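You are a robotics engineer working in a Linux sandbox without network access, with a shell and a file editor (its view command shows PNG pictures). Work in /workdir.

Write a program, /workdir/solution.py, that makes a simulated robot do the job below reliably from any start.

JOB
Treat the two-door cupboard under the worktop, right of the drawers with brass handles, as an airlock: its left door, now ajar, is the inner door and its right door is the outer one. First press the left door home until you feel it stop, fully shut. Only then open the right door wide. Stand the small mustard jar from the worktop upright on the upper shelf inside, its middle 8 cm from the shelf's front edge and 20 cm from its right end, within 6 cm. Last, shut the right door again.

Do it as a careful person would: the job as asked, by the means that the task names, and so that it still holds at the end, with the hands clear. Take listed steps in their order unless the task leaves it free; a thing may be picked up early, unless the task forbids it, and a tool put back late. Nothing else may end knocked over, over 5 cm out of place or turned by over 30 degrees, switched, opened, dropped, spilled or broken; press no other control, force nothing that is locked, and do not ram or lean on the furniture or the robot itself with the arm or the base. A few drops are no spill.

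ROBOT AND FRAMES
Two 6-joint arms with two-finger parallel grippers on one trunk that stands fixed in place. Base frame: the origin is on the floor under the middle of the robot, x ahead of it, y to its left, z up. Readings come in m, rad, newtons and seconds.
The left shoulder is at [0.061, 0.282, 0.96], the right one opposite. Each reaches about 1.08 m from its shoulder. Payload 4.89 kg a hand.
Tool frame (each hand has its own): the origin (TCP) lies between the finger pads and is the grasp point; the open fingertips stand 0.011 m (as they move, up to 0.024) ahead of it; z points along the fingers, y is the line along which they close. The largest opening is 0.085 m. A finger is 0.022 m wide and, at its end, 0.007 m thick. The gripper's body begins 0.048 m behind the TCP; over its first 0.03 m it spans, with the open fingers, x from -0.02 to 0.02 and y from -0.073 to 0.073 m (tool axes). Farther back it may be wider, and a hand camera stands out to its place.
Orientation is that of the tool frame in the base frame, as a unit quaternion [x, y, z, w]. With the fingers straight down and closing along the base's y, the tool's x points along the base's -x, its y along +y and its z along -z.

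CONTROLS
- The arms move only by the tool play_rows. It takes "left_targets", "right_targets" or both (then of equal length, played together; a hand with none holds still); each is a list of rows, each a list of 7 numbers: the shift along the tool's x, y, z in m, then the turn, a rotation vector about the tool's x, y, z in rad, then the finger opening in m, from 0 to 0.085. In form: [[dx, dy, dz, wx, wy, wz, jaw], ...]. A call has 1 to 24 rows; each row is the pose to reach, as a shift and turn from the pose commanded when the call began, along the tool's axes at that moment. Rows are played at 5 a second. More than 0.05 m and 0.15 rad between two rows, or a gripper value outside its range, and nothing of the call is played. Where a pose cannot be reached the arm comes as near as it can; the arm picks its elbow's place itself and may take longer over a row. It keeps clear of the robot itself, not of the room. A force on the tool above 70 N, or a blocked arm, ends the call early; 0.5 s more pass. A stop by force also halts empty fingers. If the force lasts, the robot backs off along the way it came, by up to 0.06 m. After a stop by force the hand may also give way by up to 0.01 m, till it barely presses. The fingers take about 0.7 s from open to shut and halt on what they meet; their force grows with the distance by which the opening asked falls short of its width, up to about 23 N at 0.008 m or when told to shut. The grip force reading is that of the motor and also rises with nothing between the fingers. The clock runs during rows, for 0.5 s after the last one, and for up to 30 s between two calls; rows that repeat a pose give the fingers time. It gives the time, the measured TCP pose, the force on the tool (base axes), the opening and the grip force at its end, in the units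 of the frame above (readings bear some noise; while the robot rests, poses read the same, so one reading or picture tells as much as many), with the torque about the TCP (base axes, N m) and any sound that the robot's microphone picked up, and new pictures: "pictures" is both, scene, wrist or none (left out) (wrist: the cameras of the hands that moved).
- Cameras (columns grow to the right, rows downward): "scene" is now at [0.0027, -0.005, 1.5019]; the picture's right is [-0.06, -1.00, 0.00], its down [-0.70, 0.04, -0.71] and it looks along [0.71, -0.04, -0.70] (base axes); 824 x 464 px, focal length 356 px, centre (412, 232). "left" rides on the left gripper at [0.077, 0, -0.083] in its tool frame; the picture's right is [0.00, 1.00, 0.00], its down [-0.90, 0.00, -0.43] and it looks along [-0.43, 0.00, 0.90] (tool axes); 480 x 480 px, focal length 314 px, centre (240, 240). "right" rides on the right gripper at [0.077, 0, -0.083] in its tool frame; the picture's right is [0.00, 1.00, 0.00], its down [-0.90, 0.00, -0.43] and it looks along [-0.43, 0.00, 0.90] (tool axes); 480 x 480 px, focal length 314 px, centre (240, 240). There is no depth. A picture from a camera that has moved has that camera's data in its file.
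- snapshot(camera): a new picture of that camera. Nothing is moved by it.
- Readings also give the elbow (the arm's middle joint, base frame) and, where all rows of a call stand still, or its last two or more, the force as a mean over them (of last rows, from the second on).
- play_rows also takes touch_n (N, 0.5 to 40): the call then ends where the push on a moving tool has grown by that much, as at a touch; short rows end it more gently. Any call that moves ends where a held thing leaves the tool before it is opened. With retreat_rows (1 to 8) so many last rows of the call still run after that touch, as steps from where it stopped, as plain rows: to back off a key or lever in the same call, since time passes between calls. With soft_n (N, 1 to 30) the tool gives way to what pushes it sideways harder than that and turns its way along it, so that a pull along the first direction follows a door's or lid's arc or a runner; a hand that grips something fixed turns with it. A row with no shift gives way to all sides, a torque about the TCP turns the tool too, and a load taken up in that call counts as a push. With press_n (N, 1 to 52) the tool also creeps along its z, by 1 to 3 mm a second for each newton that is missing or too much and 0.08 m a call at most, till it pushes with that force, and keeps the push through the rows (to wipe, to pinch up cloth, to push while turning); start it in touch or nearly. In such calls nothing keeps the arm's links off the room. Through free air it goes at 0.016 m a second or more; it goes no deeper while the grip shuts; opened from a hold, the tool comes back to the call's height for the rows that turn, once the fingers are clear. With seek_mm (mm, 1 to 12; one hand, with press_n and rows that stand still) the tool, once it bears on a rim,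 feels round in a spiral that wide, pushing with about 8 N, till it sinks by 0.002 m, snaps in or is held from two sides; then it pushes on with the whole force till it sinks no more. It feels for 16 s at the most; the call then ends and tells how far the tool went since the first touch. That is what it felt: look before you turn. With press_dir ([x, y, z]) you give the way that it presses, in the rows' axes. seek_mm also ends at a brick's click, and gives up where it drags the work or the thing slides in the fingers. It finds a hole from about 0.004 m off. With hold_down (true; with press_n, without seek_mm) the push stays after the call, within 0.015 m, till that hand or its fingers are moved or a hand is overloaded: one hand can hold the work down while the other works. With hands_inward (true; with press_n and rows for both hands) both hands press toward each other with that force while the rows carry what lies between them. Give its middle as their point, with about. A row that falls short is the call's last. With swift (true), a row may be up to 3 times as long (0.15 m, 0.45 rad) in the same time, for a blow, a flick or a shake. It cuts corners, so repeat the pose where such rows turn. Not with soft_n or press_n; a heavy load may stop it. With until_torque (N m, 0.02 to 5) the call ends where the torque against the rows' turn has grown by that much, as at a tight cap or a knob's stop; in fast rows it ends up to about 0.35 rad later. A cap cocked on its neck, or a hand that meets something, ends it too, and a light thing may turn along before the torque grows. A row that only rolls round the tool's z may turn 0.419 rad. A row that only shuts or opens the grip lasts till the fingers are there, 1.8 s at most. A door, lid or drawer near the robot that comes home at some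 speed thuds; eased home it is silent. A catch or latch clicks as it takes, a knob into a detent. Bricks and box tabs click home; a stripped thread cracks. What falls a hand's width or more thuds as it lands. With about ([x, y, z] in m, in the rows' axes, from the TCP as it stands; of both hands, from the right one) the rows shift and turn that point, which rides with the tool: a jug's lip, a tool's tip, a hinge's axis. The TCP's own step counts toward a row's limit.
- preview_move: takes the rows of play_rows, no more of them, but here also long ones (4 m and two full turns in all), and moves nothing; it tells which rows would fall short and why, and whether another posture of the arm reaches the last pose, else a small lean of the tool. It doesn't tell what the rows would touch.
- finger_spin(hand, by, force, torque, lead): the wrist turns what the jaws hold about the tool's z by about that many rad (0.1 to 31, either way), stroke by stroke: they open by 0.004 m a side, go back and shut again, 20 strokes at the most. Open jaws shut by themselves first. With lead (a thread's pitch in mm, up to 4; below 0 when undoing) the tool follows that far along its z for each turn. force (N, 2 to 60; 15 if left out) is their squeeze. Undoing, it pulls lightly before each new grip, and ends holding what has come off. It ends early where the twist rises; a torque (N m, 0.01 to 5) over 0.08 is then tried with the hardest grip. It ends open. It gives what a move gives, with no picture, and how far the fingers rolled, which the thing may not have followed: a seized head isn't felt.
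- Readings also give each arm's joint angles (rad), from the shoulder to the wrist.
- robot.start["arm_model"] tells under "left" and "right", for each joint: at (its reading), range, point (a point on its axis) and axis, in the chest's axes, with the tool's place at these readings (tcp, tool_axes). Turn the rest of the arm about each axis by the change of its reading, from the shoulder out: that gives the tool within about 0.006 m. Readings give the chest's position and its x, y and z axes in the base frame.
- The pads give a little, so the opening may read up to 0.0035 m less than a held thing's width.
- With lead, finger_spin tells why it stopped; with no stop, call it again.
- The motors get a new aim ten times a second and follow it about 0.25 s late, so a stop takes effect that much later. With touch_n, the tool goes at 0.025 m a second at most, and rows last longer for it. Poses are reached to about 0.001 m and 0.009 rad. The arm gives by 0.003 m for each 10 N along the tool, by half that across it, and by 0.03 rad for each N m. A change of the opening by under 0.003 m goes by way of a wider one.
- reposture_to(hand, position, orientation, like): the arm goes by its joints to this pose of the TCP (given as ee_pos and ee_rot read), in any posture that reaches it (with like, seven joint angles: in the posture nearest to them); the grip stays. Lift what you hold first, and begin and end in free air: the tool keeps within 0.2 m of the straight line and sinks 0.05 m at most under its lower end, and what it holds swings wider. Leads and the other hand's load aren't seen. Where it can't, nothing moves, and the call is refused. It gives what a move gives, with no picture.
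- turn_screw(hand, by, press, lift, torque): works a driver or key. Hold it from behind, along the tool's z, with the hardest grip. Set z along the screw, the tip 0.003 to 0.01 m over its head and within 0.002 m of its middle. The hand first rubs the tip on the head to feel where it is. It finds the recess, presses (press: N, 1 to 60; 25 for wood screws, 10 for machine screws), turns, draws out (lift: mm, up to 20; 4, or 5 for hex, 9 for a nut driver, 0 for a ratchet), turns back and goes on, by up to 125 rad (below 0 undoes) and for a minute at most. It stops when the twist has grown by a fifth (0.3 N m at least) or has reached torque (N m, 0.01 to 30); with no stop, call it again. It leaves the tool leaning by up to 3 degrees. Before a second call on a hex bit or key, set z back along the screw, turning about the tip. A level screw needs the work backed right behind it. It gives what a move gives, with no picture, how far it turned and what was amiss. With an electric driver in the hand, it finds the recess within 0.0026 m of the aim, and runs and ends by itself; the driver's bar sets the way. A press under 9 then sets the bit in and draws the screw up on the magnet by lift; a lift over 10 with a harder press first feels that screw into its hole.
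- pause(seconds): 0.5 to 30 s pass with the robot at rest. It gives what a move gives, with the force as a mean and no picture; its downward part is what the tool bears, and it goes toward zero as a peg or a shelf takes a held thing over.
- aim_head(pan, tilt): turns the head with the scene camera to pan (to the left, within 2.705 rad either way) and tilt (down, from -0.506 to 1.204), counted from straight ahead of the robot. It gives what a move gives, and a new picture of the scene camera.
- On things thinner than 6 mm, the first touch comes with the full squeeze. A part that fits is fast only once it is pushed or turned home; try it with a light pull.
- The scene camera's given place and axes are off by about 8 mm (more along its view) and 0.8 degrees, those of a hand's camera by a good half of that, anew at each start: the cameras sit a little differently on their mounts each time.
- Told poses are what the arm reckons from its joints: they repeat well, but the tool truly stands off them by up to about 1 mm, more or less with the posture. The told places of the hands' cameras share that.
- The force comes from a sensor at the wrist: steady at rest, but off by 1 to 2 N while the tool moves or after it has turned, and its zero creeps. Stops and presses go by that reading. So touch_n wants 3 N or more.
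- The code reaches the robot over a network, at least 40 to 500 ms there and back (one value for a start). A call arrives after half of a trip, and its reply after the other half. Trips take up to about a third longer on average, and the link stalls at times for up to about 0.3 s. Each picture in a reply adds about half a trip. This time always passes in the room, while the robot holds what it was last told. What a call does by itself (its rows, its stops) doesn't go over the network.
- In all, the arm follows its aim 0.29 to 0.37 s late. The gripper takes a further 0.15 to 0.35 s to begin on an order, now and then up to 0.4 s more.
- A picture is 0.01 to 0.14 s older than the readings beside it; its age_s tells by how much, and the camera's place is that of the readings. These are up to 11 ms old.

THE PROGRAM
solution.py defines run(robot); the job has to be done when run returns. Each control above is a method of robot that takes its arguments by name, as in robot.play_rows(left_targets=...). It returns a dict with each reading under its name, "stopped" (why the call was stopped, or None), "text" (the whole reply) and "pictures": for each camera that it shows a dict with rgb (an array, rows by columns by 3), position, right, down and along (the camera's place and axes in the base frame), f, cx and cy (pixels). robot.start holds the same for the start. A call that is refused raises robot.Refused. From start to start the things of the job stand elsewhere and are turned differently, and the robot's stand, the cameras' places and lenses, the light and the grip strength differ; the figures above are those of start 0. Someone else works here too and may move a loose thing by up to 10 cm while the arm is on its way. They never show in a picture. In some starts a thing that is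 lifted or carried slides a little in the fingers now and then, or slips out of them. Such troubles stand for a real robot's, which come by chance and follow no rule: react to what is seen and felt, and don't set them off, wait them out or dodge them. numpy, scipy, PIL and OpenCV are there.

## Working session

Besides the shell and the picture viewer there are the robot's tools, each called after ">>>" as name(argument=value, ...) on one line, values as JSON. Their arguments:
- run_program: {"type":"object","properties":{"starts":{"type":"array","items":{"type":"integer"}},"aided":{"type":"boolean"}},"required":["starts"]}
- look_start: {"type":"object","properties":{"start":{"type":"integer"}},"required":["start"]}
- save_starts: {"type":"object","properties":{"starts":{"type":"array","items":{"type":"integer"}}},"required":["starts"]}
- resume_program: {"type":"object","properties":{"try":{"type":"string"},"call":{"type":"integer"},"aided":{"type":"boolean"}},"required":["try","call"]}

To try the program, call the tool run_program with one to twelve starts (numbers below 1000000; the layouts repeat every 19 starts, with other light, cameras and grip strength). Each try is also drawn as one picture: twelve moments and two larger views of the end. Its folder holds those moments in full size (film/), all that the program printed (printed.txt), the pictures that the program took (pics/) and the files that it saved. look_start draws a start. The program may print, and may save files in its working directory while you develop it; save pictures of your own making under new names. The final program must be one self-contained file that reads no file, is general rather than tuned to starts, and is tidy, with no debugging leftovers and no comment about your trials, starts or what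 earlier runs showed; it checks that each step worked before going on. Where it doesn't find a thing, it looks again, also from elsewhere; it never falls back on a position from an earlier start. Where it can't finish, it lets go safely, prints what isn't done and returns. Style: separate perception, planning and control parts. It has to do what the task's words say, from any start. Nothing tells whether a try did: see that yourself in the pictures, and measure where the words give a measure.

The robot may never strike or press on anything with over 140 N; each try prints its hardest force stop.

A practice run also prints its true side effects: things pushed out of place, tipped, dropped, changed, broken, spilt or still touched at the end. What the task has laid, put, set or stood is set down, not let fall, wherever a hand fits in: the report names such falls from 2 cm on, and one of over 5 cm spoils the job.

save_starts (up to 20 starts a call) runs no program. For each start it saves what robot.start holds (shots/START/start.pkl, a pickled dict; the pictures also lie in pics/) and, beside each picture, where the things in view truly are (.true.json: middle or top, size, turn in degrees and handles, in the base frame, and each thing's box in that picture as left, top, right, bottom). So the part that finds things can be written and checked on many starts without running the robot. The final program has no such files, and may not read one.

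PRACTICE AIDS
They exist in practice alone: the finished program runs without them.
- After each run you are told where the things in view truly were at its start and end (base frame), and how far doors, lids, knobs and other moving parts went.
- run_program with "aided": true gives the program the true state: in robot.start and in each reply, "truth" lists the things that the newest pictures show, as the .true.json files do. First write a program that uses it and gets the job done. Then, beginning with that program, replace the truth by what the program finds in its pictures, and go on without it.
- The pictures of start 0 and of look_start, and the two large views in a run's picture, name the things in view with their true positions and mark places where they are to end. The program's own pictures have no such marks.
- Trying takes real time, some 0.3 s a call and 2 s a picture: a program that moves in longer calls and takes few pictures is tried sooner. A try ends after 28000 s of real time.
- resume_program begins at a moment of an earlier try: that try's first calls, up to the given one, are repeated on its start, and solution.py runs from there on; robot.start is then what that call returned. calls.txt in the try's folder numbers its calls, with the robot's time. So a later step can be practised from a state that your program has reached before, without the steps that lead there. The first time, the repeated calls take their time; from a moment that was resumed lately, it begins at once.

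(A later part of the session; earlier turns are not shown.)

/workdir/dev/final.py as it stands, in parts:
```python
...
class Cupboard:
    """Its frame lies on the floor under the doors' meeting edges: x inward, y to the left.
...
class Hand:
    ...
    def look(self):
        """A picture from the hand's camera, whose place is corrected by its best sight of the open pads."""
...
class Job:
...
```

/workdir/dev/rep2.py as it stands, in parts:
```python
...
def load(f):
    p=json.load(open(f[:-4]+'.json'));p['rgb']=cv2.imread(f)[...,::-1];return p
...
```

```bash
cd /workdir; md5sum solution.py dev/final.py; cat dev/p5_dev.py; echo ------; cat dev/p8_topple.py; echo -----; cat runs/014_start3017/calls.txt | sed -n 40,70p; cat runs/014_start3017/printed.txt
```

```text
7a6ac6263a1c8b69c6df22d6f3694f9d  solution.py
7a6ac6263a1c8b69c6df22d6f3694f9d  dev/final.py


import builtins
def log(*a):
    with open('log.txt','a') as f: builtins.print(*a,file=f)
def print(*a):
    log('PRINT',*a); builtins.print(*[str(x)[:160] for x in a])
def sure(what,value):
    log('    #',what,value); return value
_take0=Hand._take
def _take1(self,r):
    _take0(self,r)
    log('  ',self.side[0],r.get('time'),self.pose.position.round(4),'F',r[self.side+'_force'],'o',self.opening,'g',r[self.side+'_grasp_force'],r.get('heard',''),(self.stopped or '')[:130])
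    if self.stopped: log('    TEXT',r['text'][:700].replace(chr(10),' | '))
Hand._take=_take1
for _n in ('survey','shut_left_door','open_right_door','measure_shelf','shelve_jar','shut_right_door','let_go'):
    def _w(f,n):
        def g(self,*a,**k):
            log('STEP',n,self.cupboard); return f(self,*a,**k)
        return g
    setattr(Job,_n,_w(getattr(Job,_n),_n))
------


import pickle, builtins
def log(*a):
    with open('log.txt','a') as f: builtins.print(*a,file=f)
def run(robot):
    T={};rec=[]
    class R:
        Refused=robot.Refused;start=robot.start
        def __getattr__(s,k): return getattr(robot,k)
        def snapshot(s,camera):
            r=robot.snapshot(camera=camera)
            T['now']={t['name']:t for t in r.get('truth',[]) if t['name'] in('mustard jar','lid')}
            if 'mustard jar' in T['now']: T['jar']=T['now']
            return r
        def play_rows(s,**k):
            r=robot.play_rows(**k);h='left' if 'left_targets' in k else 'right'
            log('  ',h[0],r['time'],r[h+'_ee_pos'],r[h+'_force'],r[h+'_opening'],r[h+'_joint angles'][-1],(r['stopped'] or '')[:70])
            return r
    real=find_jar
    def spy(view,places,axes):
        j=real(view,places,axes)
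        0 and rec.append(dict(light=view.light.astype(np.float16),yellow=view.yellow.astype(np.float16),cam={k:getattr(view,k) for k in('position','axes','focal','centre','size')},lo=places.min(0),hi=places.max(0),n=len(axes),truth=T.get('now'),last=T.get('jar'),cycle=T.get('cycle')))
        t=T['jar']['mustard jar']
        log('  # find',len(axes),view.position.round(2),None if j is None else ((1000*(j.middle()-t['centre'])).round(),j.axis.round(2)))
        return j
    globals()['find_jar']=spy
    job=Job(R());job.survey();c=job.cupboard;h=job.left
    rng=np.random.default_rng(int(robot.start['left_ee_pos'][0]*1e4)+SEED)
    def true():
        h.travel(REST['left']);job.robot.snapshot(camera='scene');return T['now'].get('mustard jar')
    for k,heading in enumerate(rng.permutation(HEADINGS)[:COUNT]+rng.uniform(-15,15,COUNT)):
        T['cycle']=k;t=true()
        if t is None or t['tilt']>10: break
        d=turn_about_z(heading)[:,0];jar=Jar(np.array([*t['centre'][:2],0.9]),UP)
        place=c.to_base((rng.uniform(0.07,0.13),rng.uniform(-0.12,0.08),0.9))-0.075*d
        place=c.to_base(np.maximum(c.to_local(place),(0.03,-0.2,0)))
        g=plan_grasp(h.model,c,jar);a=[g.backed(0.09)];h.travel(a[0].at_height(1.04),*a,g,jaw=OPEN);h.set_jaw(SHUT)
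        e=holding_pose(place,0);h.travel(g.shifted(0.01*UP),e.shifted(0.01*UP),e,step=0.02);h.set_jaw(OPEN);h.travel(e.backed(0.09))
        ax=tool_axes(0,60);p0=Pose(place+0.097*UP-0.06*d-[0.011,0,0],ax)
        h.travel(p0.at_height(1.05),jaw=SHUT);h.travel(p0,p0.shifted(0.105*d),p0.shifted(0.105*d+0.06*UP),step=0.015)
        robot.pause(seconds=2);h.jaw=OPEN;t=true()
        if t is None: print('lost');break
        log('CYCLE',k,heading,T['now']);o='%d push %d: at %s tilt %d ->'%(k,heading,c.to_local(t['centre'])[:2].round(2),t['tilt'])
        for _ in range(2):
            try: job.standing_jar();break
            except Setback as s: o+=' [%s]'%str(s)[:50];log('SETBACK',s);job.let_go()
        t=true();print(o,t and 'tilt %d'%t['tilt'])
SEED,COUNT,HEADINGS=0,5,[180,-135,-90,-45,0,45,90,135]
-----
40 105.6 s snapshot
41 110.9 s play_rows
42 113.3 s play_rows
43 115.0 s play_rows
44 118.0 s play_rows
45 120.2 s play_rows
46 122.1 s play_rows
47 125.1 s play_rows
48 126.5 s aim_head
49 127.1 s snapshot
50 127.8 s snapshot
51 130.5 s play_rows
52 132.1 s aim_head
53 132.7 s snapshot
54 133.3 s snapshot
55 136.2 s play_rows
56 137.8 s aim_head
57 138.4 s snapshot
58 139.1 s snapshot
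59 141.7 s play_rows
60 143.2 s aim_head
61 143.8 s snapshot
62 144.4 s snapshot
63 147.6 s play_rows
64 149.1 s aim_head
65 149.6 s snapshot
66 150.2 s snapshot
67 153.6 s play_rows
68 155.2 s aim_head
69 155.8 s snapshot
70 156.3 s snapshot
Trying to stand the jar on the shelf: the left hand did not arrive (stopped in row 11 (left hand): the held thing left the tool; the commanded pose is now the measured one).
Trying to stand the jar on the shelf: the jar is not seen standing anywhere.
Trying to stand the jar on the shelf: the jar is not seen standing anywhere.
Trying to stand the jar on the shelf: the jar is not seen standing anywhere.
Trying to stand the jar on the shelf: the jar is not seen standing anywhere.
Trying to stand the jar on the shelf: the jar is not seen standing anywhere.
Not done: stand the jar on the shelf; shut the right door.
```

```bash
cd /workdir/dev; python rep2.py 019; cat data.py | head -40; ls ../shots | tr '\n' ' '
```

```text
2002 7 seen [-0.  3.] hand [-8. -1.] | []
3003 1 seen [7. 3.] hand [-6. -1.] | []
3006 4 seen [ 2. -3.] hand [-5. -3.] | []
3017 15 seen [7. 2.] hand [-7. -0.] | []
37 18 seen [7. 1.] hand [-8. -0.] | []
import glob,json,cv2,numpy as np,pickle,os
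SURE=[]
def sure(w,v):
    SURE.append((w,v));return v
exec(open('/workdir/dev/p0_head.py').read().replace('@dataclass','@dataclass'))
exec(open('/workdir/dev/p1_see.py').read())
def pic(f,corr=None):
    p=json.load(open(f[:-4]+'.json'));p['rgb']=cv2.imread(f)[...,::-1];v=View(p);v.name=f;v.rgb=p['rgb']
    if corr is not None and 'scene' not in f: v.position=v.position+tool(v).axes@corr[f.split('_')[-1][:-4]]
    return v
def stand(i):
    for t in json.load(open(f'/workdir/shots/{i%19}/pics/000_scene.true.json'))['things']:
        if t['name'].startswith('right crock'): return t['pivot'][0],t['pivot'][1]+0.3985
def aided(run):
    log=json.load(open(run+'/truth_log.json'));fs=sorted(glob.glob(run+'/pics/*.png'))[4:]
    assert len(fs)==len(log)
    return fs,[{t['name']:t for t in l['truth']} for l in log]
RUNS=sorted(glob.glob('/workdir/runs/00[56]_start*'))
def num(r): return int(r.split('start')[-1])
def draw(v,segs,k=1):
    im=cv2.resize(v.rgb[...,::-1].astype(np.uint8),None,fx=k,fy=k,interpolation=cv2.INTER_CUBIC)
    for s in segs:
        for p in v.project(np.linspace(s[0],s[1],12)):
            if abs(p).max()<3000: cv2.circle(im,tuple(np.round((p+.5)*k-.5).astype(int)),1,(0,255,0),-1)
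    return im

def tool(v):
    a=np.radians(25.5);C=np.array([[0,1,0],[-np.cos(a),0,-np.sin(a)],[-np.sin(a),0,np.cos(a)]]);R=v.axes.T@C
    return Pose(v.position-R@np.array([0.077,0,-0.0833]),R)
0 1 10 11 12 13 14 15 16 17 18 2 3 4 5 6 7 8 9 
```

```bash
cd /workdir/dev; cat > p10_resume.py <<'E'


import pickle
_run=run
def run(robot):
    if 'arm_model' not in robot.start:
        s=pickle.load(open('/workdir/shots/15/start.pkl','rb'))
        for k in ('arm_model','chest position','chest axes'): robot.start.setdefault(k,s[k])
    def survey(self): self.cupboard=Cupboard(0.635,0.25,0.0,0.0,98.0,0.037,0.52);self.left.look();self.right.look()
    Job.survey=survey
    Job.shut_left_door=Job.open_right_door=Job.measure_shelf=lambda self:None
    _run(robot)
E
cat final.py p5_dev.py p10_resume.py > ../solution.py
```

```text
(no output)
```

>>> resume_program(try="014_start3017", call=47)

```text
start 3017: the program ran to its end; ended at 286 s after 58 calls; force stops 0; side effects: none; picture: runs/020_start3017/film.png
truly, at the start (base frame, m): left crockery cupboard door middle [0.575, 0.458, 0.511], turned to 20.0 degrees (shut 0.0, open 108.0); right crockery cupboard door middle [0.644, 0.051, 0.511], turned to 0.0 degrees (shut 0.0, open 108.0); mustard jar middle [0.793, 0.303, 0.943], turned 93.0 degrees; lid middle [0.793, 0.303, 0.983], turned 93.0 degrees; wire hook hanger middle [0.748, -0.249, 0.945], turned -90.0 degrees; radish sprout middle [0.781, -0.31, 0.967], turned -68.0 degrees; cress sprig middle [0.789, -0.332, 0.966], turned 171.0 degrees; pak choi leaf middle [0.743, -0.389, 0.957], turned 76.0 degrees
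truly, at the end (base frame, m): left crockery cupboard door middle [0.644, 0.449, 0.511], turned to -0.0 degrees (shut 0.0, open 108.0); right crockery cupboard door middle [0.644, 0.051, 0.511], turned to -0.0 degrees (shut 0.0, open 108.0); wire hook hanger middle [0.748, -0.249, 0.945], turned -90.0 degrees; pak choi leaf middle [0.743, -0.389, 0.957], turned 76.0 degrees; cress leaf middle [0.752, -0.352, 0.953], turned -53.0 degrees; radish sprout middle [0.754, -0.396, 0.972], turned -169.0 degrees; pak choi leaf middle [0.753, -0.41, 0.965], turned -164.0 degrees; cress sprig middle [0.763, -0.373, 0.949], turned -80.0 degrees; lettuce leaf middle [0.782, -0.351, 0.967], turned 70.0 degrees; cress sprig middle [0.774, -0.399, 0.982], turned 50.0 degrees; radish sprout middle [0.781, -0.31, 0.967], turned -68.0 degrees; cress leaf middle [0.768, -0.389, 0.957], turned -144.0 degrees; cress leaf middle [0.776, -0.339, 0.943], turned -116.0 degrees; cress sprig middle [0.789, -0.332, 0.966], turned 171.0 degrees; cress sprig middle [0.781, -0.379, 0.96], turned -90.0 degrees; cress sprig middle [0.802, -0.362, 0.986], turned -74.0 degrees
truly, parts that move: left crockery cupboard door turns from 0 (shut) to 108 (open) degrees: 20 at the start, -0 to 20 on the way, -0 at the end; right crockery cupboard door turns from 0 (shut) to 108 (open) degrees: 0 at the start, 0 to 97.5 on the way, -0 at the end
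Done: the jar stands on the upper shelf and both doors are shut.
```

```bash
cd /workdir; cp dev/final.py solution.py; ls -d runs/02*; cat runs/020*/log.txt | grep -v TEXT | cut -c1-170 | head -80
```

```text
runs/020_start3017
   l 125.1 [0.4401 0.4806 1.1201] F [0.0, -0.7, 0.7] o 0.0851 g 0.0  
   r 125.1 [ 0.3557 -0.1762  1.02  ] F [0.0, 0.1, -0.2] o 0.0495 g 0.0  
STEP shelve_jar Cupboard(x=0.635, y=0.25, yaw=0.0, left_angle=0.0, right_angle=98.0, shelf_setback=0.037, shelf_z=0.52)
   l 128.0 [0.4405 0.4807 1.1202] F [-0.5, -1.1, 0.6] o 0.0851 g 0.0  
   l 137.8 [0.5293 0.2161 1.0701] F [-0.3, -0.6, 0.5] o 0.0851 g 0.0  
   l 143.4 [0.4395 0.481  1.1197] F [-0.3, -0.6, 1.0] o 0.0851 g 0.1  
   r 145.6 [ 0.4401 -0.2695  1.1206] F [1.2, 0.6, 0.6] o 0.0851 g 0.0  
   l 151.5 [0.6247 0.1567 1.0184] F [0.2, -1.8, 1.3] o 0.0851 g 0.0  
   l 157.4 [0.6257 0.1581 1.0207] F [-2.4, -2.6, 3.3] o 0.0851 g 0.0  
   l 158.7 [0.6253 0.1582 1.0012] F [-2.6, -2.4, 3.1] o 0.0851 g 0.2  
   l 164.8 [0.6302 0.2225 0.937 ] F [-0.2, -0.2, 0.3] o 0.0851 g 0.0  
   l 167.2 [0.6301 0.2223 0.9369] F [-0.1, -0.5, 0.4] o 0.0581 g 36.0  
   l 173.1 [0.6888 0.2216 0.9936] F [2.1, 0.4, -5.2] o 0.0581 g 35.7  
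   l 176.0 [0.7149 0.2224 0.9925] F [3.2, 1.5, -5.7] o 0.0581 g 35.5  
   l 180.2 [0.7149 0.2223 0.9522] F [0.5, 0.5, -2.6] o 0.0581 g 35.6  stopped in row 16 (left hand): the force on the tool changed by as much as was asked; the commanded 
   l 181.9 [0.7152 0.2225 0.9523] F [0.4, 0.3, -0.5] o 0.0851 g 0.0  
   l 183.5 [0.7143 0.2215 1.0398] F [0.1, 0.6, -0.7] o 0.0851 g 0.1  
   l 186.8 [0.4403 0.4797 1.1197] F [-0.9, 0.3, 0.4] o 0.0851 g 0.0  
   l 188.0 [0.44   0.4802 1.12  ] F [-0.9, 0.5, -0.1] o 0.0851 g 0.0  
   l 194.3 [0.6157 0.2187 1.0693] F [-0.8, 0.3, 0.5] o 0.0851 g 0.1  
   l 199.3 [0.6479 0.2285 1.006 ] F [-0.2, 0.8, -0.4] o 0.0851 g 0.1  
   l 205.5 [0.717  0.2286 0.948 ] F [-0.2, -0.4, 0.0] o 0.0851 g 0.0  
   l 207.8 [0.7169 0.2286 0.9481] F [0.1, 0.1, 0.0] o 0.0596 g 35.7  
   l 209.4 [0.7171 0.2275 0.9927] F [-0.2, 0.0, -3.5] o 0.0596 g 36.4  
   l 212.2 [0.6755 0.0704 0.9927] F [0.0, -0.1, -3.5] o 0.0596 g 35.7  
   l 217.4 [0.7489 0.0689 0.6131] F [0.4, -0.1, -3.9] o 0.0596 g 36.0  
   l 221.8 [0.7489 0.0688 0.5682] F [-0.1, -0.2, -1.9] o 0.0596 g 35.6  stopped in row 18 (left hand): the force on the tool changed by as much as was asked; the commande
   l 223.7 [0.749  0.0689 0.5682] F [-0.2, 0.2, 0.2] o 0.0851 g 0.1  
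   l 225.8 [0.6807 0.0579 0.6264] F [-0.2, 0.4, 0.3] o 0.0851 g 0.1  
   l 230.9 [0.5254 0.0561 1.019 ] F [0.0, -0.2, 0.4] o 0.0851 g 0.1  
   l 234.3 [0.44  0.48  1.119] F [-0.6, 0.1, 1.2] o 0.0851 g 0.1  
STEP shut_right_door Cupboard(x=0.635, y=0.25, yaw=0.0, left_angle=0.0, right_angle=98.0, shelf_setback=0.037, shelf_z=0.52)
   r 237.3 [ 0.357  -0.1787  0.8976] F [-0.3, -0.2, -0.1] o 0.0851 g 0.1  
   r 240.4 [ 0.3562 -0.1792  0.848 ] F [0.0, -0.4, 0.0] o 0.0851 g 0.0  
   r 242.4 [ 0.3562 -0.1792  0.8481] F [0.1, -0.2, 0.0] o 0.0299 g 0.2  
   r 247.9 [0.4779 0.0836 0.8484] F [-1.1, -0.3, -1.8] o 0.0299 g 0.0  
   r 251.1 [0.4778 0.0834 0.8486] F [-0.6, -0.2, 0.9] o 0.018 g 35.5  
   r 253.0 [0.4778 0.0834 0.8486] F [0.1, 0.3, 0.6] o 0.0495 g 0.1  
   r 255.6 [0.4776 0.0838 1.0204] F [0.4, -0.2, -0.1] o 0.0495 g 0.2  
   r 261.3 [0.4353 0.0143 0.7491] F [4.1, 0.7, 3.9] o 0.0 g 23.1  
   r 269.7 [0.592  0.0998 0.7509] F [-1.0, -0.2, -1.5] o 0.0 g 23.1 click 
   r 274.2 [0.61   0.1022 0.75  ] F [-0.4, 0.6, 0.0] o 0.0 g 25.7  stopped in row 17 (right hand): the force on the tool changed by as much as was asked; the commanded po
   r 277.1 [0.5238 0.1017 1.0192] F [0.1, 0.5, -0.4] o 0.0 g 23.2  
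   l 278.3 [0.4404 0.4796 1.1202] F [-0.5, -0.2, 0.9] o 0.0851 g 0.1  
   r 281.6 [ 0.4401 -0.2698  1.121 ] F [-0.3, -0.1, 0.6] o 0.0847 g 0.0  
PRINT Done: the jar stands on the upper shelf and both doors are shut.
```

```bash
cd /workdir; md5sum solution.py dev/final.py; cd dev; python rep2.py 020
```

```text
7a6ac6263a1c8b69c6df22d6f3694f9d  solution.py
7a6ac6263a1c8b69c6df22d6f3694f9d  dev/final.py
3017 15 seen [12. -0.] hand [-0. -1.] | []
```

View /workdir/runs/020_start3017/film.png

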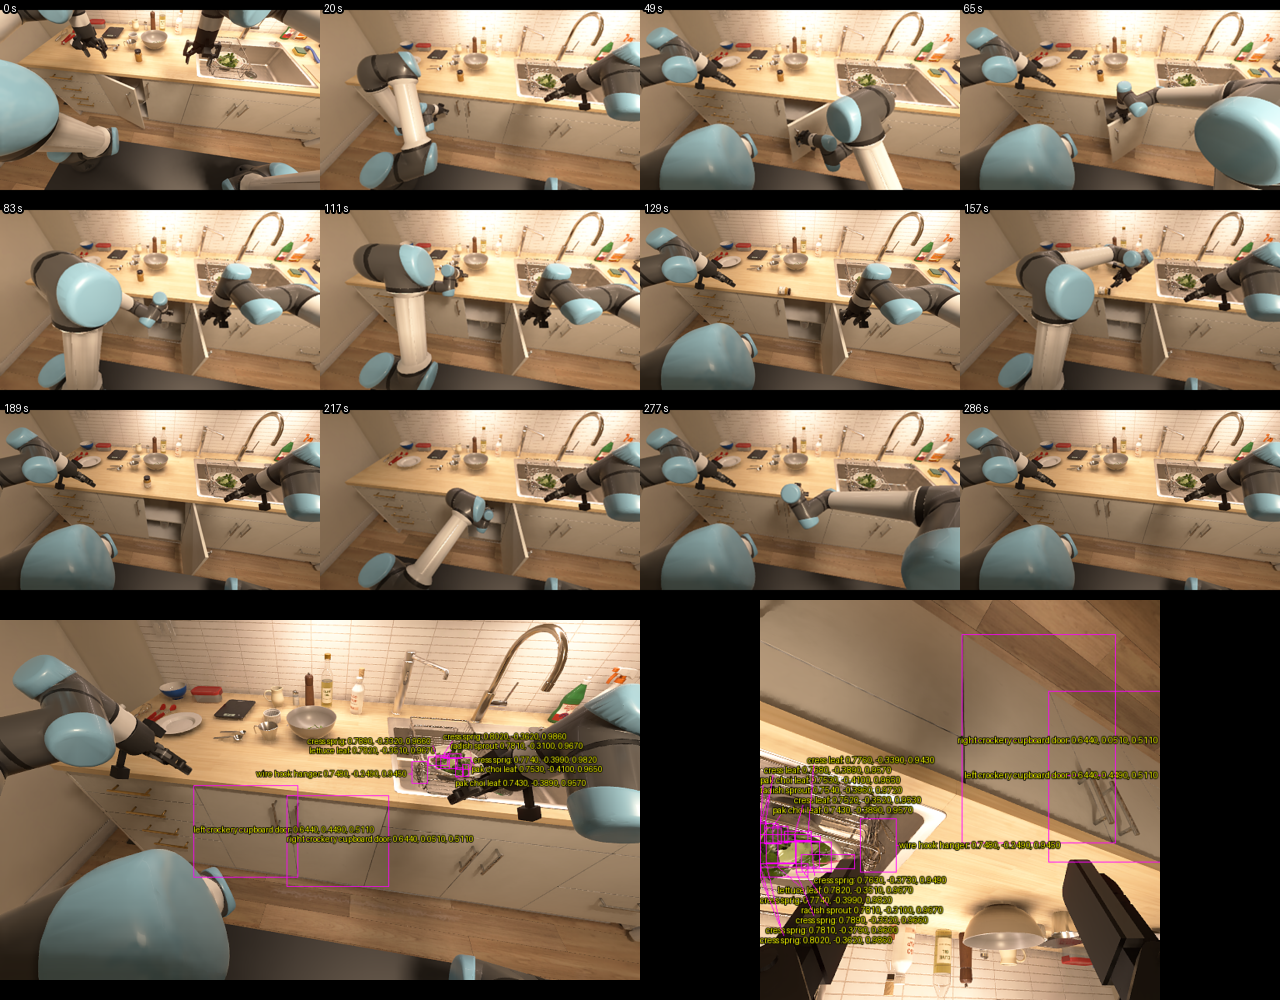

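>>> run_program(starts=[5001,5002,5003,5004,5005,5006,5007,5008,5009,5010,5011,5012])

```text
start 5001: the program ran to its end; ended at 176 s after 68 calls; force stops 0; side effects: none; picture: runs/021_start5001/film.png
truly, at the start (base frame, m): left crockery cupboard door middle [0.625, 0.408, 0.511], turned to 20.0 degrees (shut 0.0, open 108.0); right crockery cupboard door middle [0.694, 0.001, 0.511], turned to 0.0 degrees (shut 0.0, open 108.0); mustard jar middle [0.899, 0.159, 0.943], turned 33.0 degrees
truly, at the end (base frame, m): left crockery cupboard door middle [0.694, 0.399, 0.511], turned to -0.0 degrees (shut 0.0, open 108.0); right crockery cupboard door middle [0.694, 0.001, 0.511], turned to -0.0 degrees (shut 0.0, open 108.0); wire hook hanger middle [0.798, -0.299, 0.945], turned -90.0 degrees; pak choi leaf middle [0.793, -0.439, 0.957], turned 76.0 degrees; cress leaf middle [0.802, -0.402, 0.953], turned -53.0 degrees; radish sprout middle [0.831, -0.36, 0.967], turned -68.0 degrees; pak choi leaf middle [0.803, -0.46, 0.965], turned -164.0 degrees; lettuce leaf middle [0.832, -0.401, 0.967], turned 70.0 degrees; cress sprig middle [0.839, -0.382, 0.966], turned 171.0 degrees; cress sprig middle [0.824, -0.449, 0.982], turned 50.0 degrees; cress sprig middle [0.831, -0.429, 0.96], turned -90.0 degrees
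truly, parts that move: left crockery cupboard door turns from 0 (shut) to 108 (open) degrees: 20 at the start, -0 to 20 on the way, -0 at the end; right crockery cupboard door turns from 0 (shut) to 108 (open) degrees: 0 at the start, 0 to 97.2 on the way, -0 at the end
Done: the jar stands on the upper shelf and both doors are shut.

start 5002: the program ran to its end; ended at 174 s after 68 calls; force stops 0; side effects: none; picture: runs/021_start5002/film.png
truly, at the start (base frame, m): left crockery cupboard door middle [0.625, 0.358, 0.511], turned to 20.0 degrees (shut 0.0, open 108.0); right crockery cupboard door middle [0.694, -0.049, 0.511], turned to 0.0 degrees (shut 0.0, open 108.0); mustard jar middle [0.869, 0.208, 0.943], turned -139.0 degrees; lid middle [0.869, 0.208, 0.983], turned -139.0 degrees
truly, at the end (base frame, m): left crockery cupboard door middle [0.694, 0.349, 0.511], turned to -0.0 degrees (shut 0.0, open 108.0); right crockery cupboard door middle [0.694, -0.049, 0.511], turned to -0.0 degrees (shut 0.0, open 108.0); wire hook hanger middle [0.798, -0.349, 0.945], turned -90.0 degrees; cress leaf middle [0.802, -0.452, 0.953], turned -53.0 degrees
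truly, parts that move: left crockery cupboard door turns from 0 (shut) to 108 (open) degrees: 20 at the start, -0 to 20 on the way, -0 at the end; right crockery cupboard door turns from 0 (shut) to 108 (open) degrees: 0 at the start, 0 to 97.3 on the way, -0 at the end; kitchen scale tare button slides from 0 (shut) to 2 (open) mm: -0 at the start, -0 to -0 on the way, -0 at the end
Done: the jar stands on the upper shelf and both doors are shut.

start 5003: the program ran to its end; ended at 168 s after 68 calls; force stops 0; side effects: none; picture: runs/021_start5003/film.png
truly, at the start (base frame, m): left crockery cupboard door middle [0.625, 0.358, 0.511], turned to 20.0 degrees (shut 0.0, open 108.0); right crockery cupboard door middle [0.694, -0.049, 0.511], turned to 0.0 degrees (shut 0.0, open 108.0); mustard jar middle [0.79, 0.137, 0.943], turned 153.0 degrees; wire hook hanger middle [0.798, -0.35, 0.945], turned -90.0 degrees; radish sprout middle [0.831, -0.41, 0.967], turned -68.0 degrees; cress leaf middle [0.802, -0.452, 0.953], turned -53.0 degrees; cress sprig middle [0.839, -0.432, 0.966], turned 171.0 degrees; lettuce leaf middle [0.832, -0.451, 0.967], turned 70.0 degrees; pak choi leaf middle [0.793, -0.489, 0.957], turned 76.0 degrees; cress leaf middle [0.86, -0.409, 0.953], turned -4.0 degrees; lid middle [0.79, 0.137, 0.983], turned 153.0 degrees; cress sprig middle [0.812, -0.473, 0.949], turned -80.0 degrees; cress leaf middle [0.865, -0.425, 0.955], turned 66.0 degrees; radish sprout middle [0.804, -0.496, 0.972], turned -169.0 degrees; cress leaf middle [0.809, -0.485, 0.95], turned -124.0 degrees; cress sprig middle [0.852, -0.462, 0.986], turned -74.0 degrees
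truly, at the end (base frame, m): left crockery cupboard door middle [0.694, 0.349, 0.511], turned to -0.0 degrees (shut 0.0, open 108.0); right crockery cupboard door middle [0.694, -0.049, 0.511], turned to -0.0 degrees (shut 0.0, open 108.0); wire hook hanger middle [0.798, -0.35, 0.945], turned -90.0 degrees; cress leaf middle [0.802, -0.452, 0.953], turned -53.0 degrees; pak choi leaf middle [0.793, -0.489, 0.957], turned 76.0 degrees
truly, parts that move: left crockery cupboard door turns from 0 (shut) to 108 (open) degrees: 20 at the start, -0 to 20 on the way, -0 at the end; right crockery cupboard door turns from 0 (shut) to 108 (open) degrees: 0 at the start, 0 to 97.6 on the way, -0 at the end
Done: the jar stands on the upper shelf and both doors are shut.

start 5004: the program ran to its end; ended at 197 s after 68 calls; force stops 0; side effects: none; picture: runs/021_start5004/film.png
truly, at the start (base frame, m): left crockery cupboard door middle [0.725, 0.358, 0.511], turned to 20.0 degrees (shut 0.0, open 108.0); right crockery cupboard door middle [0.794, -0.049, 0.511], turned to 0.0 degrees (shut 0.0, open 108.0); mustard jar middle [0.989, 0.262, 0.943], turned -22.0 degrees; lid middle [0.989, 0.262, 0.983], turned -22.0 degrees; wire hook hanger middle [0.898, -0.35, 0.945], turned -90.0 degrees
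truly, at the end (base frame, m): left crockery cupboard door middle [0.794, 0.349, 0.511], turned to -0.0 degrees (shut 0.0, open 108.0); right crockery cupboard door middle [0.794, -0.049, 0.511], turned to -0.0 degrees (shut 0.0, open 108.0)
truly, parts that move: left crockery cupboard door turns from 0 (shut) to 108 (open) degrees: 20 at the start, -0 to 20 on the way, -0 at the end; right crockery cupboard door turns from 0 (shut) to 108 (open) degrees: 0 at the start, 0 to 97.6 on the way, -0 at the end; kitchen scale tare button slides from 0 (shut) to 2 (open) mm: -0 at the start, -0 to -0 on the way, -0 at the end
Done: the jar stands on the upper shelf and both doors are shut.

start 5005: the program ran to its end; ended at 188 s after 68 calls; force stops 0; side effects: none; picture: runs/021_start5005/film.png
truly, at the start (base frame, m): left crockery cupboard door middle [0.775, 0.358, 0.511], turned to 20.0 degrees (shut 0.0, open 108.0); right crockery cupboard door middle [0.844, -0.049, 0.511], turned to 0.0 degrees (shut 0.0, open 108.0); mustard jar middle [1.062, 0.275, 0.943], turned 119.0 degrees; top crockery cupboard shelf top [1.132, 0.15, 0.52], turned -90.0 degrees
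truly, at the end (base frame, m): left crockery cupboard door middle [0.844, 0.349, 0.511], turned to -0.0 degrees (shut 0.0, open 108.0); right crockery cupboard door middle [0.844, -0.049, 0.511], turned to -0.0 degrees (shut 0.0, open 108.0)
truly, parts that move: left crockery cupboard door turns from 0 (shut) to 108 (open) degrees: 20 at the start, -0 to 20 on the way, -0 at the end; right crockery cupboard door turns from 0 (shut) to 108 (open) degrees: 0 at the start, 0 to 97.7 on the way, -0 at the end; kitchen scale tare button slides from 0 (shut) to 2 (open) mm: -0 at the start, -0 to -0 on the way, -0 at the end
Done: the jar stands on the upper shelf and both doors are shut.

start 5006: the program ran to its end; ended at 183 s after 68 calls; force stops 0; side effects: none; picture: runs/021_start5006/film.png
truly, at the start (base frame, m): left crockery cupboard door middle [0.675, 0.358, 0.511], turned to 20.0 degrees (shut 0.0, open 108.0); right crockery cupboard door middle [0.744, -0.049, 0.511], turned to 0.0 degrees (shut 0.0, open 108.0); mustard jar middle [0.88, 0.251, 0.943], turned 155.0 degrees; lid middle [0.88, 0.251, 0.983], turned 155.0 degrees
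truly, at the end (base frame, m): left crockery cupboard door middle [0.744, 0.349, 0.511], turned to -0.0 degrees (shut 0.0, open 108.0); right crockery cupboard door middle [0.744, -0.049, 0.511], turned to -0.0 degrees (shut 0.0, open 108.0)
truly, parts that move: left crockery cupboard door turns from 0 (shut) to 108 (open) degrees: 20 at the start, -0 to 20 on the way, -0 at the end; right crockery cupboard door turns from 0 (shut) to 108 (open) degrees: 0 at the start, 0 to 98.4 on the way, -0 at the end; kitchen scale tare button slides from 0 (shut) to 2 (open) mm: -0 at the start, -0 to -0 on the way, -0 at the end
Done: the jar stands on the upper shelf and both doors are shut.

start 5007: the program ran to its end; ended at 172 s after 68 calls; force stops 0; side effects: none; picture: runs/021_start5007/film.png
truly, at the start (base frame, m): left crockery cupboard door middle [0.625, 0.408, 0.511], turned to 20.0 degrees (shut 0.0, open 108.0); right crockery cupboard door middle [0.694, 0.001, 0.511], turned to 0.0 degrees (shut 0.0, open 108.0); mustard jar middle [0.778, 0.255, 0.943], turned 45.0 degrees; lid middle [0.778, 0.255, 0.983], turned 45.0 degrees; wire hook hanger middle [0.798, -0.299, 0.945], turned -90.0 degrees; radish sprout middle [0.831, -0.36, 0.967], turned -68.0 degrees; cress leaf middle [0.802, -0.402, 0.953], turned -53.0 degrees; cress sprig middle [0.839, -0.382, 0.966], turned 171.0 degrees; lettuce leaf middle [0.832, -0.401, 0.967], turned 70.0 degrees; pak choi leaf middle [0.793, -0.439, 0.957], turned 76.0 degrees; cress sprig middle [0.813, -0.423, 0.949], turned -80.0 degrees; radish sprout middle [0.804, -0.446, 0.972], turned -169.0 degrees; cress sprig middle [0.852, -0.412, 0.986], turned -74.0 degrees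; cress sprig middle [0.866, -0.378, 0.954], turned -47.0 degrees; cress sprig middle [0.831, -0.429, 0.96], turned -90.0 degrees
truly, at the end (base frame, m): left crockery cupboard door middle [0.694, 0.399, 0.511], turned to -0.0 degrees (shut 0.0, open 108.0); right crockery cupboard door middle [0.694, 0.001, 0.511], turned to -0.0 degrees (shut 0.0, open 108.0); wire hook hanger middle [0.798, -0.299, 0.945], turned -90.0 degrees; pak choi leaf middle [0.793, -0.439, 0.957], turned 76.0 degrees; cress leaf middle [0.802, -0.402, 0.953], turned -53.0 degrees; radish sprout middle [0.804, -0.446, 0.972], turned -169.0 degrees; radish sprout middle [0.831, -0.36, 0.967], turned -68.0 degrees; pak choi leaf middle [0.803, -0.46, 0.965], turned -164.0 degrees; lettuce leaf middle [0.832, -0.401, 0.967], turned 70.0 degrees; cress sprig middle [0.839, -0.382, 0.966], turned 171.0 degrees; cress sprig middle [0.824, -0.449, 0.982], turned 50.0 degrees; cress sprig middle [0.831, -0.429, 0.96], turned -90.0 degrees
truly, parts that move: left crockery cupboard door turns from 0 (shut) to 108 (open) degrees: 20 at the start, -0 to 20 on the way, -0 at the end; right crockery cupboard door turns from 0 (shut) to 108 (open) degrees: 0 at the start, 0 to 98 on the way, -0 at the end
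Done: the jar stands on the upper shelf and both doors are shut.

start 5008: the program ran to its end; ended at 183 s after 68 calls; force stops 0; side effects: none; picture: runs/021_start5008/film.png
truly, at the start (base frame, m): left crockery cupboard door middle [0.625, 0.408, 0.511], turned to 20.0 degrees (shut 0.0, open 108.0); right crockery cupboard door middle [0.694, 0.001, 0.511], turned to 0.0 degrees (shut 0.0, open 108.0); mustard jar middle [0.903, 0.107, 0.943], turned 66.0 degrees; big measuring spoon middle [0.965, 0.552, 0.909], turned -90.0 degrees; lid middle [0.903, 0.107, 0.983], turned 66.0 degrees
truly, at the end (base frame, m): left crockery cupboard door middle [0.694, 0.399, 0.511], turned to -0.0 degrees (shut 0.0, open 108.0); right crockery cupboard door middle [0.694, 0.001, 0.511], turned to -0.0 degrees (shut 0.0, open 108.0); wire hook hanger middle [0.798, -0.299, 0.945], turned -90.0 degrees; pak choi leaf middle [0.793, -0.439, 0.957], turned 76.0 degrees; cress leaf middle [0.802, -0.402, 0.953], turned -53.0 degrees; radish sprout middle [0.831, -0.36, 0.967], turned -68.0 degrees; pak choi leaf middle [0.803, -0.46, 0.965], turned -164.0 degrees; cress sprig middle [0.813, -0.423, 0.949], turned -80.0 degrees; lettuce leaf middle [0.832, -0.401, 0.967], turned 70.0 degrees; cress leaf middle [0.826, -0.389, 0.943], turned -116.0 degrees; cress sprig middle [0.839, -0.382, 0.966], turned 171.0 degrees; cress sprig middle [0.824, -0.449, 0.982], turned 50.0 degrees; cress sprig middle [0.831, -0.429, 0.96], turned -90.0 degrees
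truly, parts that move: left crockery cupboard door turns from 0 (shut) to 108 (open) degrees: 20 at the start, -0 to 20 on the way, -0 at the end; right crockery cupboard door turns from 0 (shut) to 108 (open) degrees: 0 at the start, 0 to 97.9 on the way, -0 at the end
Done: the jar stands on the upper shelf and both doors are shut.

start 5009: the program ran to its end; ended at 181 s after 68 calls; force stops 0; side effects: none; picture: runs/021_start5009/film.png
truly, at the start (base frame, m): left crockery cupboard door middle [0.675, 0.358, 0.511], turned to 20.0 degrees (shut 0.0, open 108.0); right crockery cupboard door middle [0.744, -0.049, 0.511], turned to 0.0 degrees (shut 0.0, open 108.0); mustard jar middle [0.841, 0.122, 0.943], turned -138.0 degrees; wire hook hanger middle [0.848, -0.35, 0.945], turned -90.0 degrees; lid middle [0.841, 0.122, 0.983], turned -138.0 degrees; radish sprout middle [0.881, -0.41, 0.967], turned -68.0 degrees; cress sprig middle [0.889, -0.432, 0.966], turned 171.0 degrees; lettuce leaf middle [0.882, -0.451, 0.967], turned 70.0 degrees; radish sprout middle [0.854, -0.496, 0.972], turned -169.0 degrees; cress leaf middle [0.91, -0.409, 0.953], turned -4.0 degrees; cress sprig middle [0.873, -0.5, 0.982], turned 50.0 degrees; pak choi leaf middle [0.853, -0.511, 0.965], turned -164.0 degrees; cress leaf middle [0.915, -0.425, 0.955], turned 66.0 degrees; lettuce leaf middle [0.875, -0.485, 0.937], turned 33.0 degrees; radish sprout middle [0.924, -0.421, 0.957], turned -46.0 degrees
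truly, at the end (base frame, m): left crockery cupboard door middle [0.744, 0.349, 0.511], turned to -0.0 degrees (shut 0.0, open 108.0); right crockery cupboard door middle [0.744, -0.049, 0.511], turned to -0.0 degrees (shut 0.0, open 108.0)
truly, parts that move: left crockery cupboard door turns from 0 (shut) to 108 (open) degrees: 20 at the start, -0 to 20 on the way, -0 at the end; right crockery cupboard door turns from 0 (shut) to 108 (open) degrees: 0 at the start, 0 to 98.2 on the way, -0 at the end
Done: the jar stands on the upper shelf and both doors are shut.

start 5010: the program ran to its end; ended at 194 s after 68 calls; force stops 0; side effects: none; picture: runs/021_start5010/film.png
truly, at the start (base frame, m): left crockery cupboard door middle [0.725, 0.358, 0.511], turned to 20.0 degrees (shut 0.0, open 108.0); right crockery cupboard door middle [0.794, -0.049, 0.511], turned to 0.0 degrees (shut 0.0, open 108.0); mustard jar middle [0.922, 0.247, 0.943], turned -72.0 degrees; lid middle [0.922, 0.247, 0.983], turned -72.0 degrees; wire hook hanger middle [0.898, -0.349, 0.945], turned -90.0 degrees
truly, at the end (base frame, m): left crockery cupboard door middle [0.794, 0.349, 0.511], turned to -0.0 degrees (shut 0.0, open 108.0); right crockery cupboard door middle [0.794, -0.049, 0.511], turned to -0.0 degrees (shut 0.0, open 108.0)
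truly, parts that move: left crockery cupboard door turns from 0 (shut) to 108 (open) degrees: 20 at the start, -0 to 20 on the way, -0 at the end; right crockery cupboard door turns from 0 (shut) to 108 (open) degrees: 0 at the start, 0 to 98.1 on the way, -0 at the end
Done: the jar stands on the upper shelf and both doors are shut.

start 5011: the program ran to its end; ended at 166 s after 68 calls; force stops 0; side effects: none; picture: runs/021_start5011/film.png
truly, at the start (base frame, m): left crockery cupboard door middle [0.625, 0.408, 0.511], turned to 20.0 degrees (shut 0.0, open 108.0); right crockery cupboard door middle [0.694, 0.001, 0.511], turned to 0.0 degrees (shut 0.0, open 108.0); mustard jar middle [0.822, 0.253, 0.943], turned -106.0 degrees; lid middle [0.822, 0.253, 0.983], turned -106.0 degrees; wire hook hanger middle [0.798, -0.299, 0.945], turned -90.0 degrees
truly, at the end (base frame, m): left crockery cupboard door middle [0.694, 0.399, 0.511], turned to -0.0 degrees (shut 0.0, open 108.0); right crockery cupboard door middle [0.694, 0.001, 0.511], turned to -0.0 degrees (shut 0.0, open 108.0); wire hook hanger middle [0.798, -0.299, 0.945], turned -90.0 degrees; pak choi leaf middle [0.793, -0.439, 0.957], turned 76.0 degrees; cress leaf middle [0.802, -0.402, 0.953], turned -53.0 degrees; radish sprout middle [0.831, -0.36, 0.967], turned -68.0 degrees; pak choi leaf middle [0.803, -0.46, 0.965], turned -164.0 degrees; cress sprig middle [0.813, -0.423, 0.949], turned -80.0 degrees; lettuce leaf middle [0.832, -0.401, 0.967], turned 70.0 degrees; cress leaf middle [0.826, -0.389, 0.943], turned -116.0 degrees; cress sprig middle [0.839, -0.382, 0.966], turned 171.0 degrees; cress sprig middle [0.824, -0.449, 0.982],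 turned 50.0 degrees; cress sprig middle [0.831, -0.429, 0.96], turned -90.0 degrees
truly, parts that move: left crockery cupboard door turns from 0 (shut) to 108 (open) degrees: 20 at the start, -0 to 20 on the way, -0 at the end; right crockery cupboard door turns from 0 (shut) to 108 (open) degrees: 0 at the start, 0 to 97.4 on the way, -0 at the end; kitchen scale tare button slides from 0 (shut) to 2 (open) mm: -0 at the start, -0 to -0 on the way, -0 at the end
Done: the jar stands on the upper shelf and both doors are shut.

start 5012: the program ran to its end; ended at 165 s after 68 calls; force stops 0; side effects: none; picture: runs/021_start5012/film.png
truly, at the start (base frame, m): left crockery cupboard door middle [0.575, 0.458, 0.511], turned to 20.0 degrees (shut 0.0, open 108.0); right crockery cupboard door middle [0.644, 0.051, 0.511], turned to 0.0 degrees (shut 0.0, open 108.0); mustard jar middle [0.793, 0.303, 0.943], turned 93.0 degrees; lid middle [0.793, 0.303, 0.983], turned 93.0 degrees; wire hook hanger middle [0.748, -0.249, 0.945], turned -90.0 degrees; radish sprout middle [0.781, -0.31, 0.967], turned -68.0 degrees; cress sprig middle [0.789, -0.332, 0.966], turned 171.0 degrees
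truly, at the end (base frame, m): left crockery cupboard door middle [0.644, 0.449, 0.511], turned to -0.0 degrees (shut 0.0, open 108.0); right crockery cupboard door middle [0.644, 0.051, 0.511], turned to -0.0 degrees (shut 0.0, open 108.0); wire hook hanger middle [0.748, -0.249, 0.945], turned -90.0 degrees; pak choi leaf middle [0.743, -0.389, 0.957], turned 76.0 degrees; cress leaf middle [0.752, -0.352, 0.953], turned -53.0 degrees; radish sprout middle [0.754, -0.396, 0.972], turned -169.0 degrees; pak choi leaf middle [0.753, -0.41, 0.965], turned -164.0 degrees; cress sprig middle [0.763, -0.373, 0.949], turned -80.0 degrees; lettuce leaf middle [0.782, -0.351, 0.967], turned 70.0 degrees; cress sprig middle [0.774, -0.399, 0.982], turned 50.0 degrees; radish sprout middle [0.781, -0.31, 0.967], turned -68.0 degrees; cress leaf middle [0.768, -0.389, 0.957], turned -144.0 degrees; cress leaf middle [0.776, -0.339, 0.943], turned -116.0 degrees; cress sprig middle [0.789, -0.332, 0.966], turned 171.0 degrees; cress sprig middle [0.781, -0.379, 0.96], turned -90.0 degrees; cress leaf middle [0.775, -0.418, 0.98], turned -160.0 degrees
truly, parts that move: left crockery cupboard door turns from 0 (shut) to 108 (open) degrees: 20 at the start, -0 to 20 on the way, -0 at the end; right crockery cupboard door turns from 0 (shut) to 108 (open) degrees: 0 at the start, 0 to 98.9 on the way, -0 at the end
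Done: the jar stands on the upper shelf and both doors are shut.
```

```bash
cd /workdir; md5sum solution.py dev/final.py; cd dev; python rep2.py 019 021
```

```text
7a6ac6263a1c8b69c6df22d6f3694f9d  solution.py
7a6ac6263a1c8b69c6df22d6f3694f9d  dev/final.py
2002 7 seen [-0.  3.] hand [-8. -1.] | []
3003 1 seen [7. 3.] hand [-6. -1.] | []
3006 4 seen [ 2. -3.] hand [-5. -3.] | []
3017 15 seen [7. 2.] hand [-7. -0.] | []
37 18 seen [7. 1.] hand [-8. -0.] | []
5001 4 seen [7. 2.] hand [-6.  0.] | []
5002 5 seen [17.  5.] hand [-10.   2.] | []
5003 6 seen [23.  1.] hand [-2. -3.] | []
5004 7 seen [-2. -5.] hand [-5. -4.] | []
5005 8 seen [-12.  -2.] hand [-24.  -2.] | []
5006 9 seen [10.  1.] hand [-7. -2.] | []
5007 10 seen [8. 4.] hand [-9. -1.] | []
5008 11 seen [-5.  0.] hand [-5. -2.] | []
5009 12 seen [8. 5.] hand [-6.  1.] | []
5010 13 seen [8. 1.] hand [-6. -1.] | []
5011 14 seen [ 9. -2.] hand [-5. -5.] | []
5012 15 seen [5. 2.] hand [-8. -1.] | []
```

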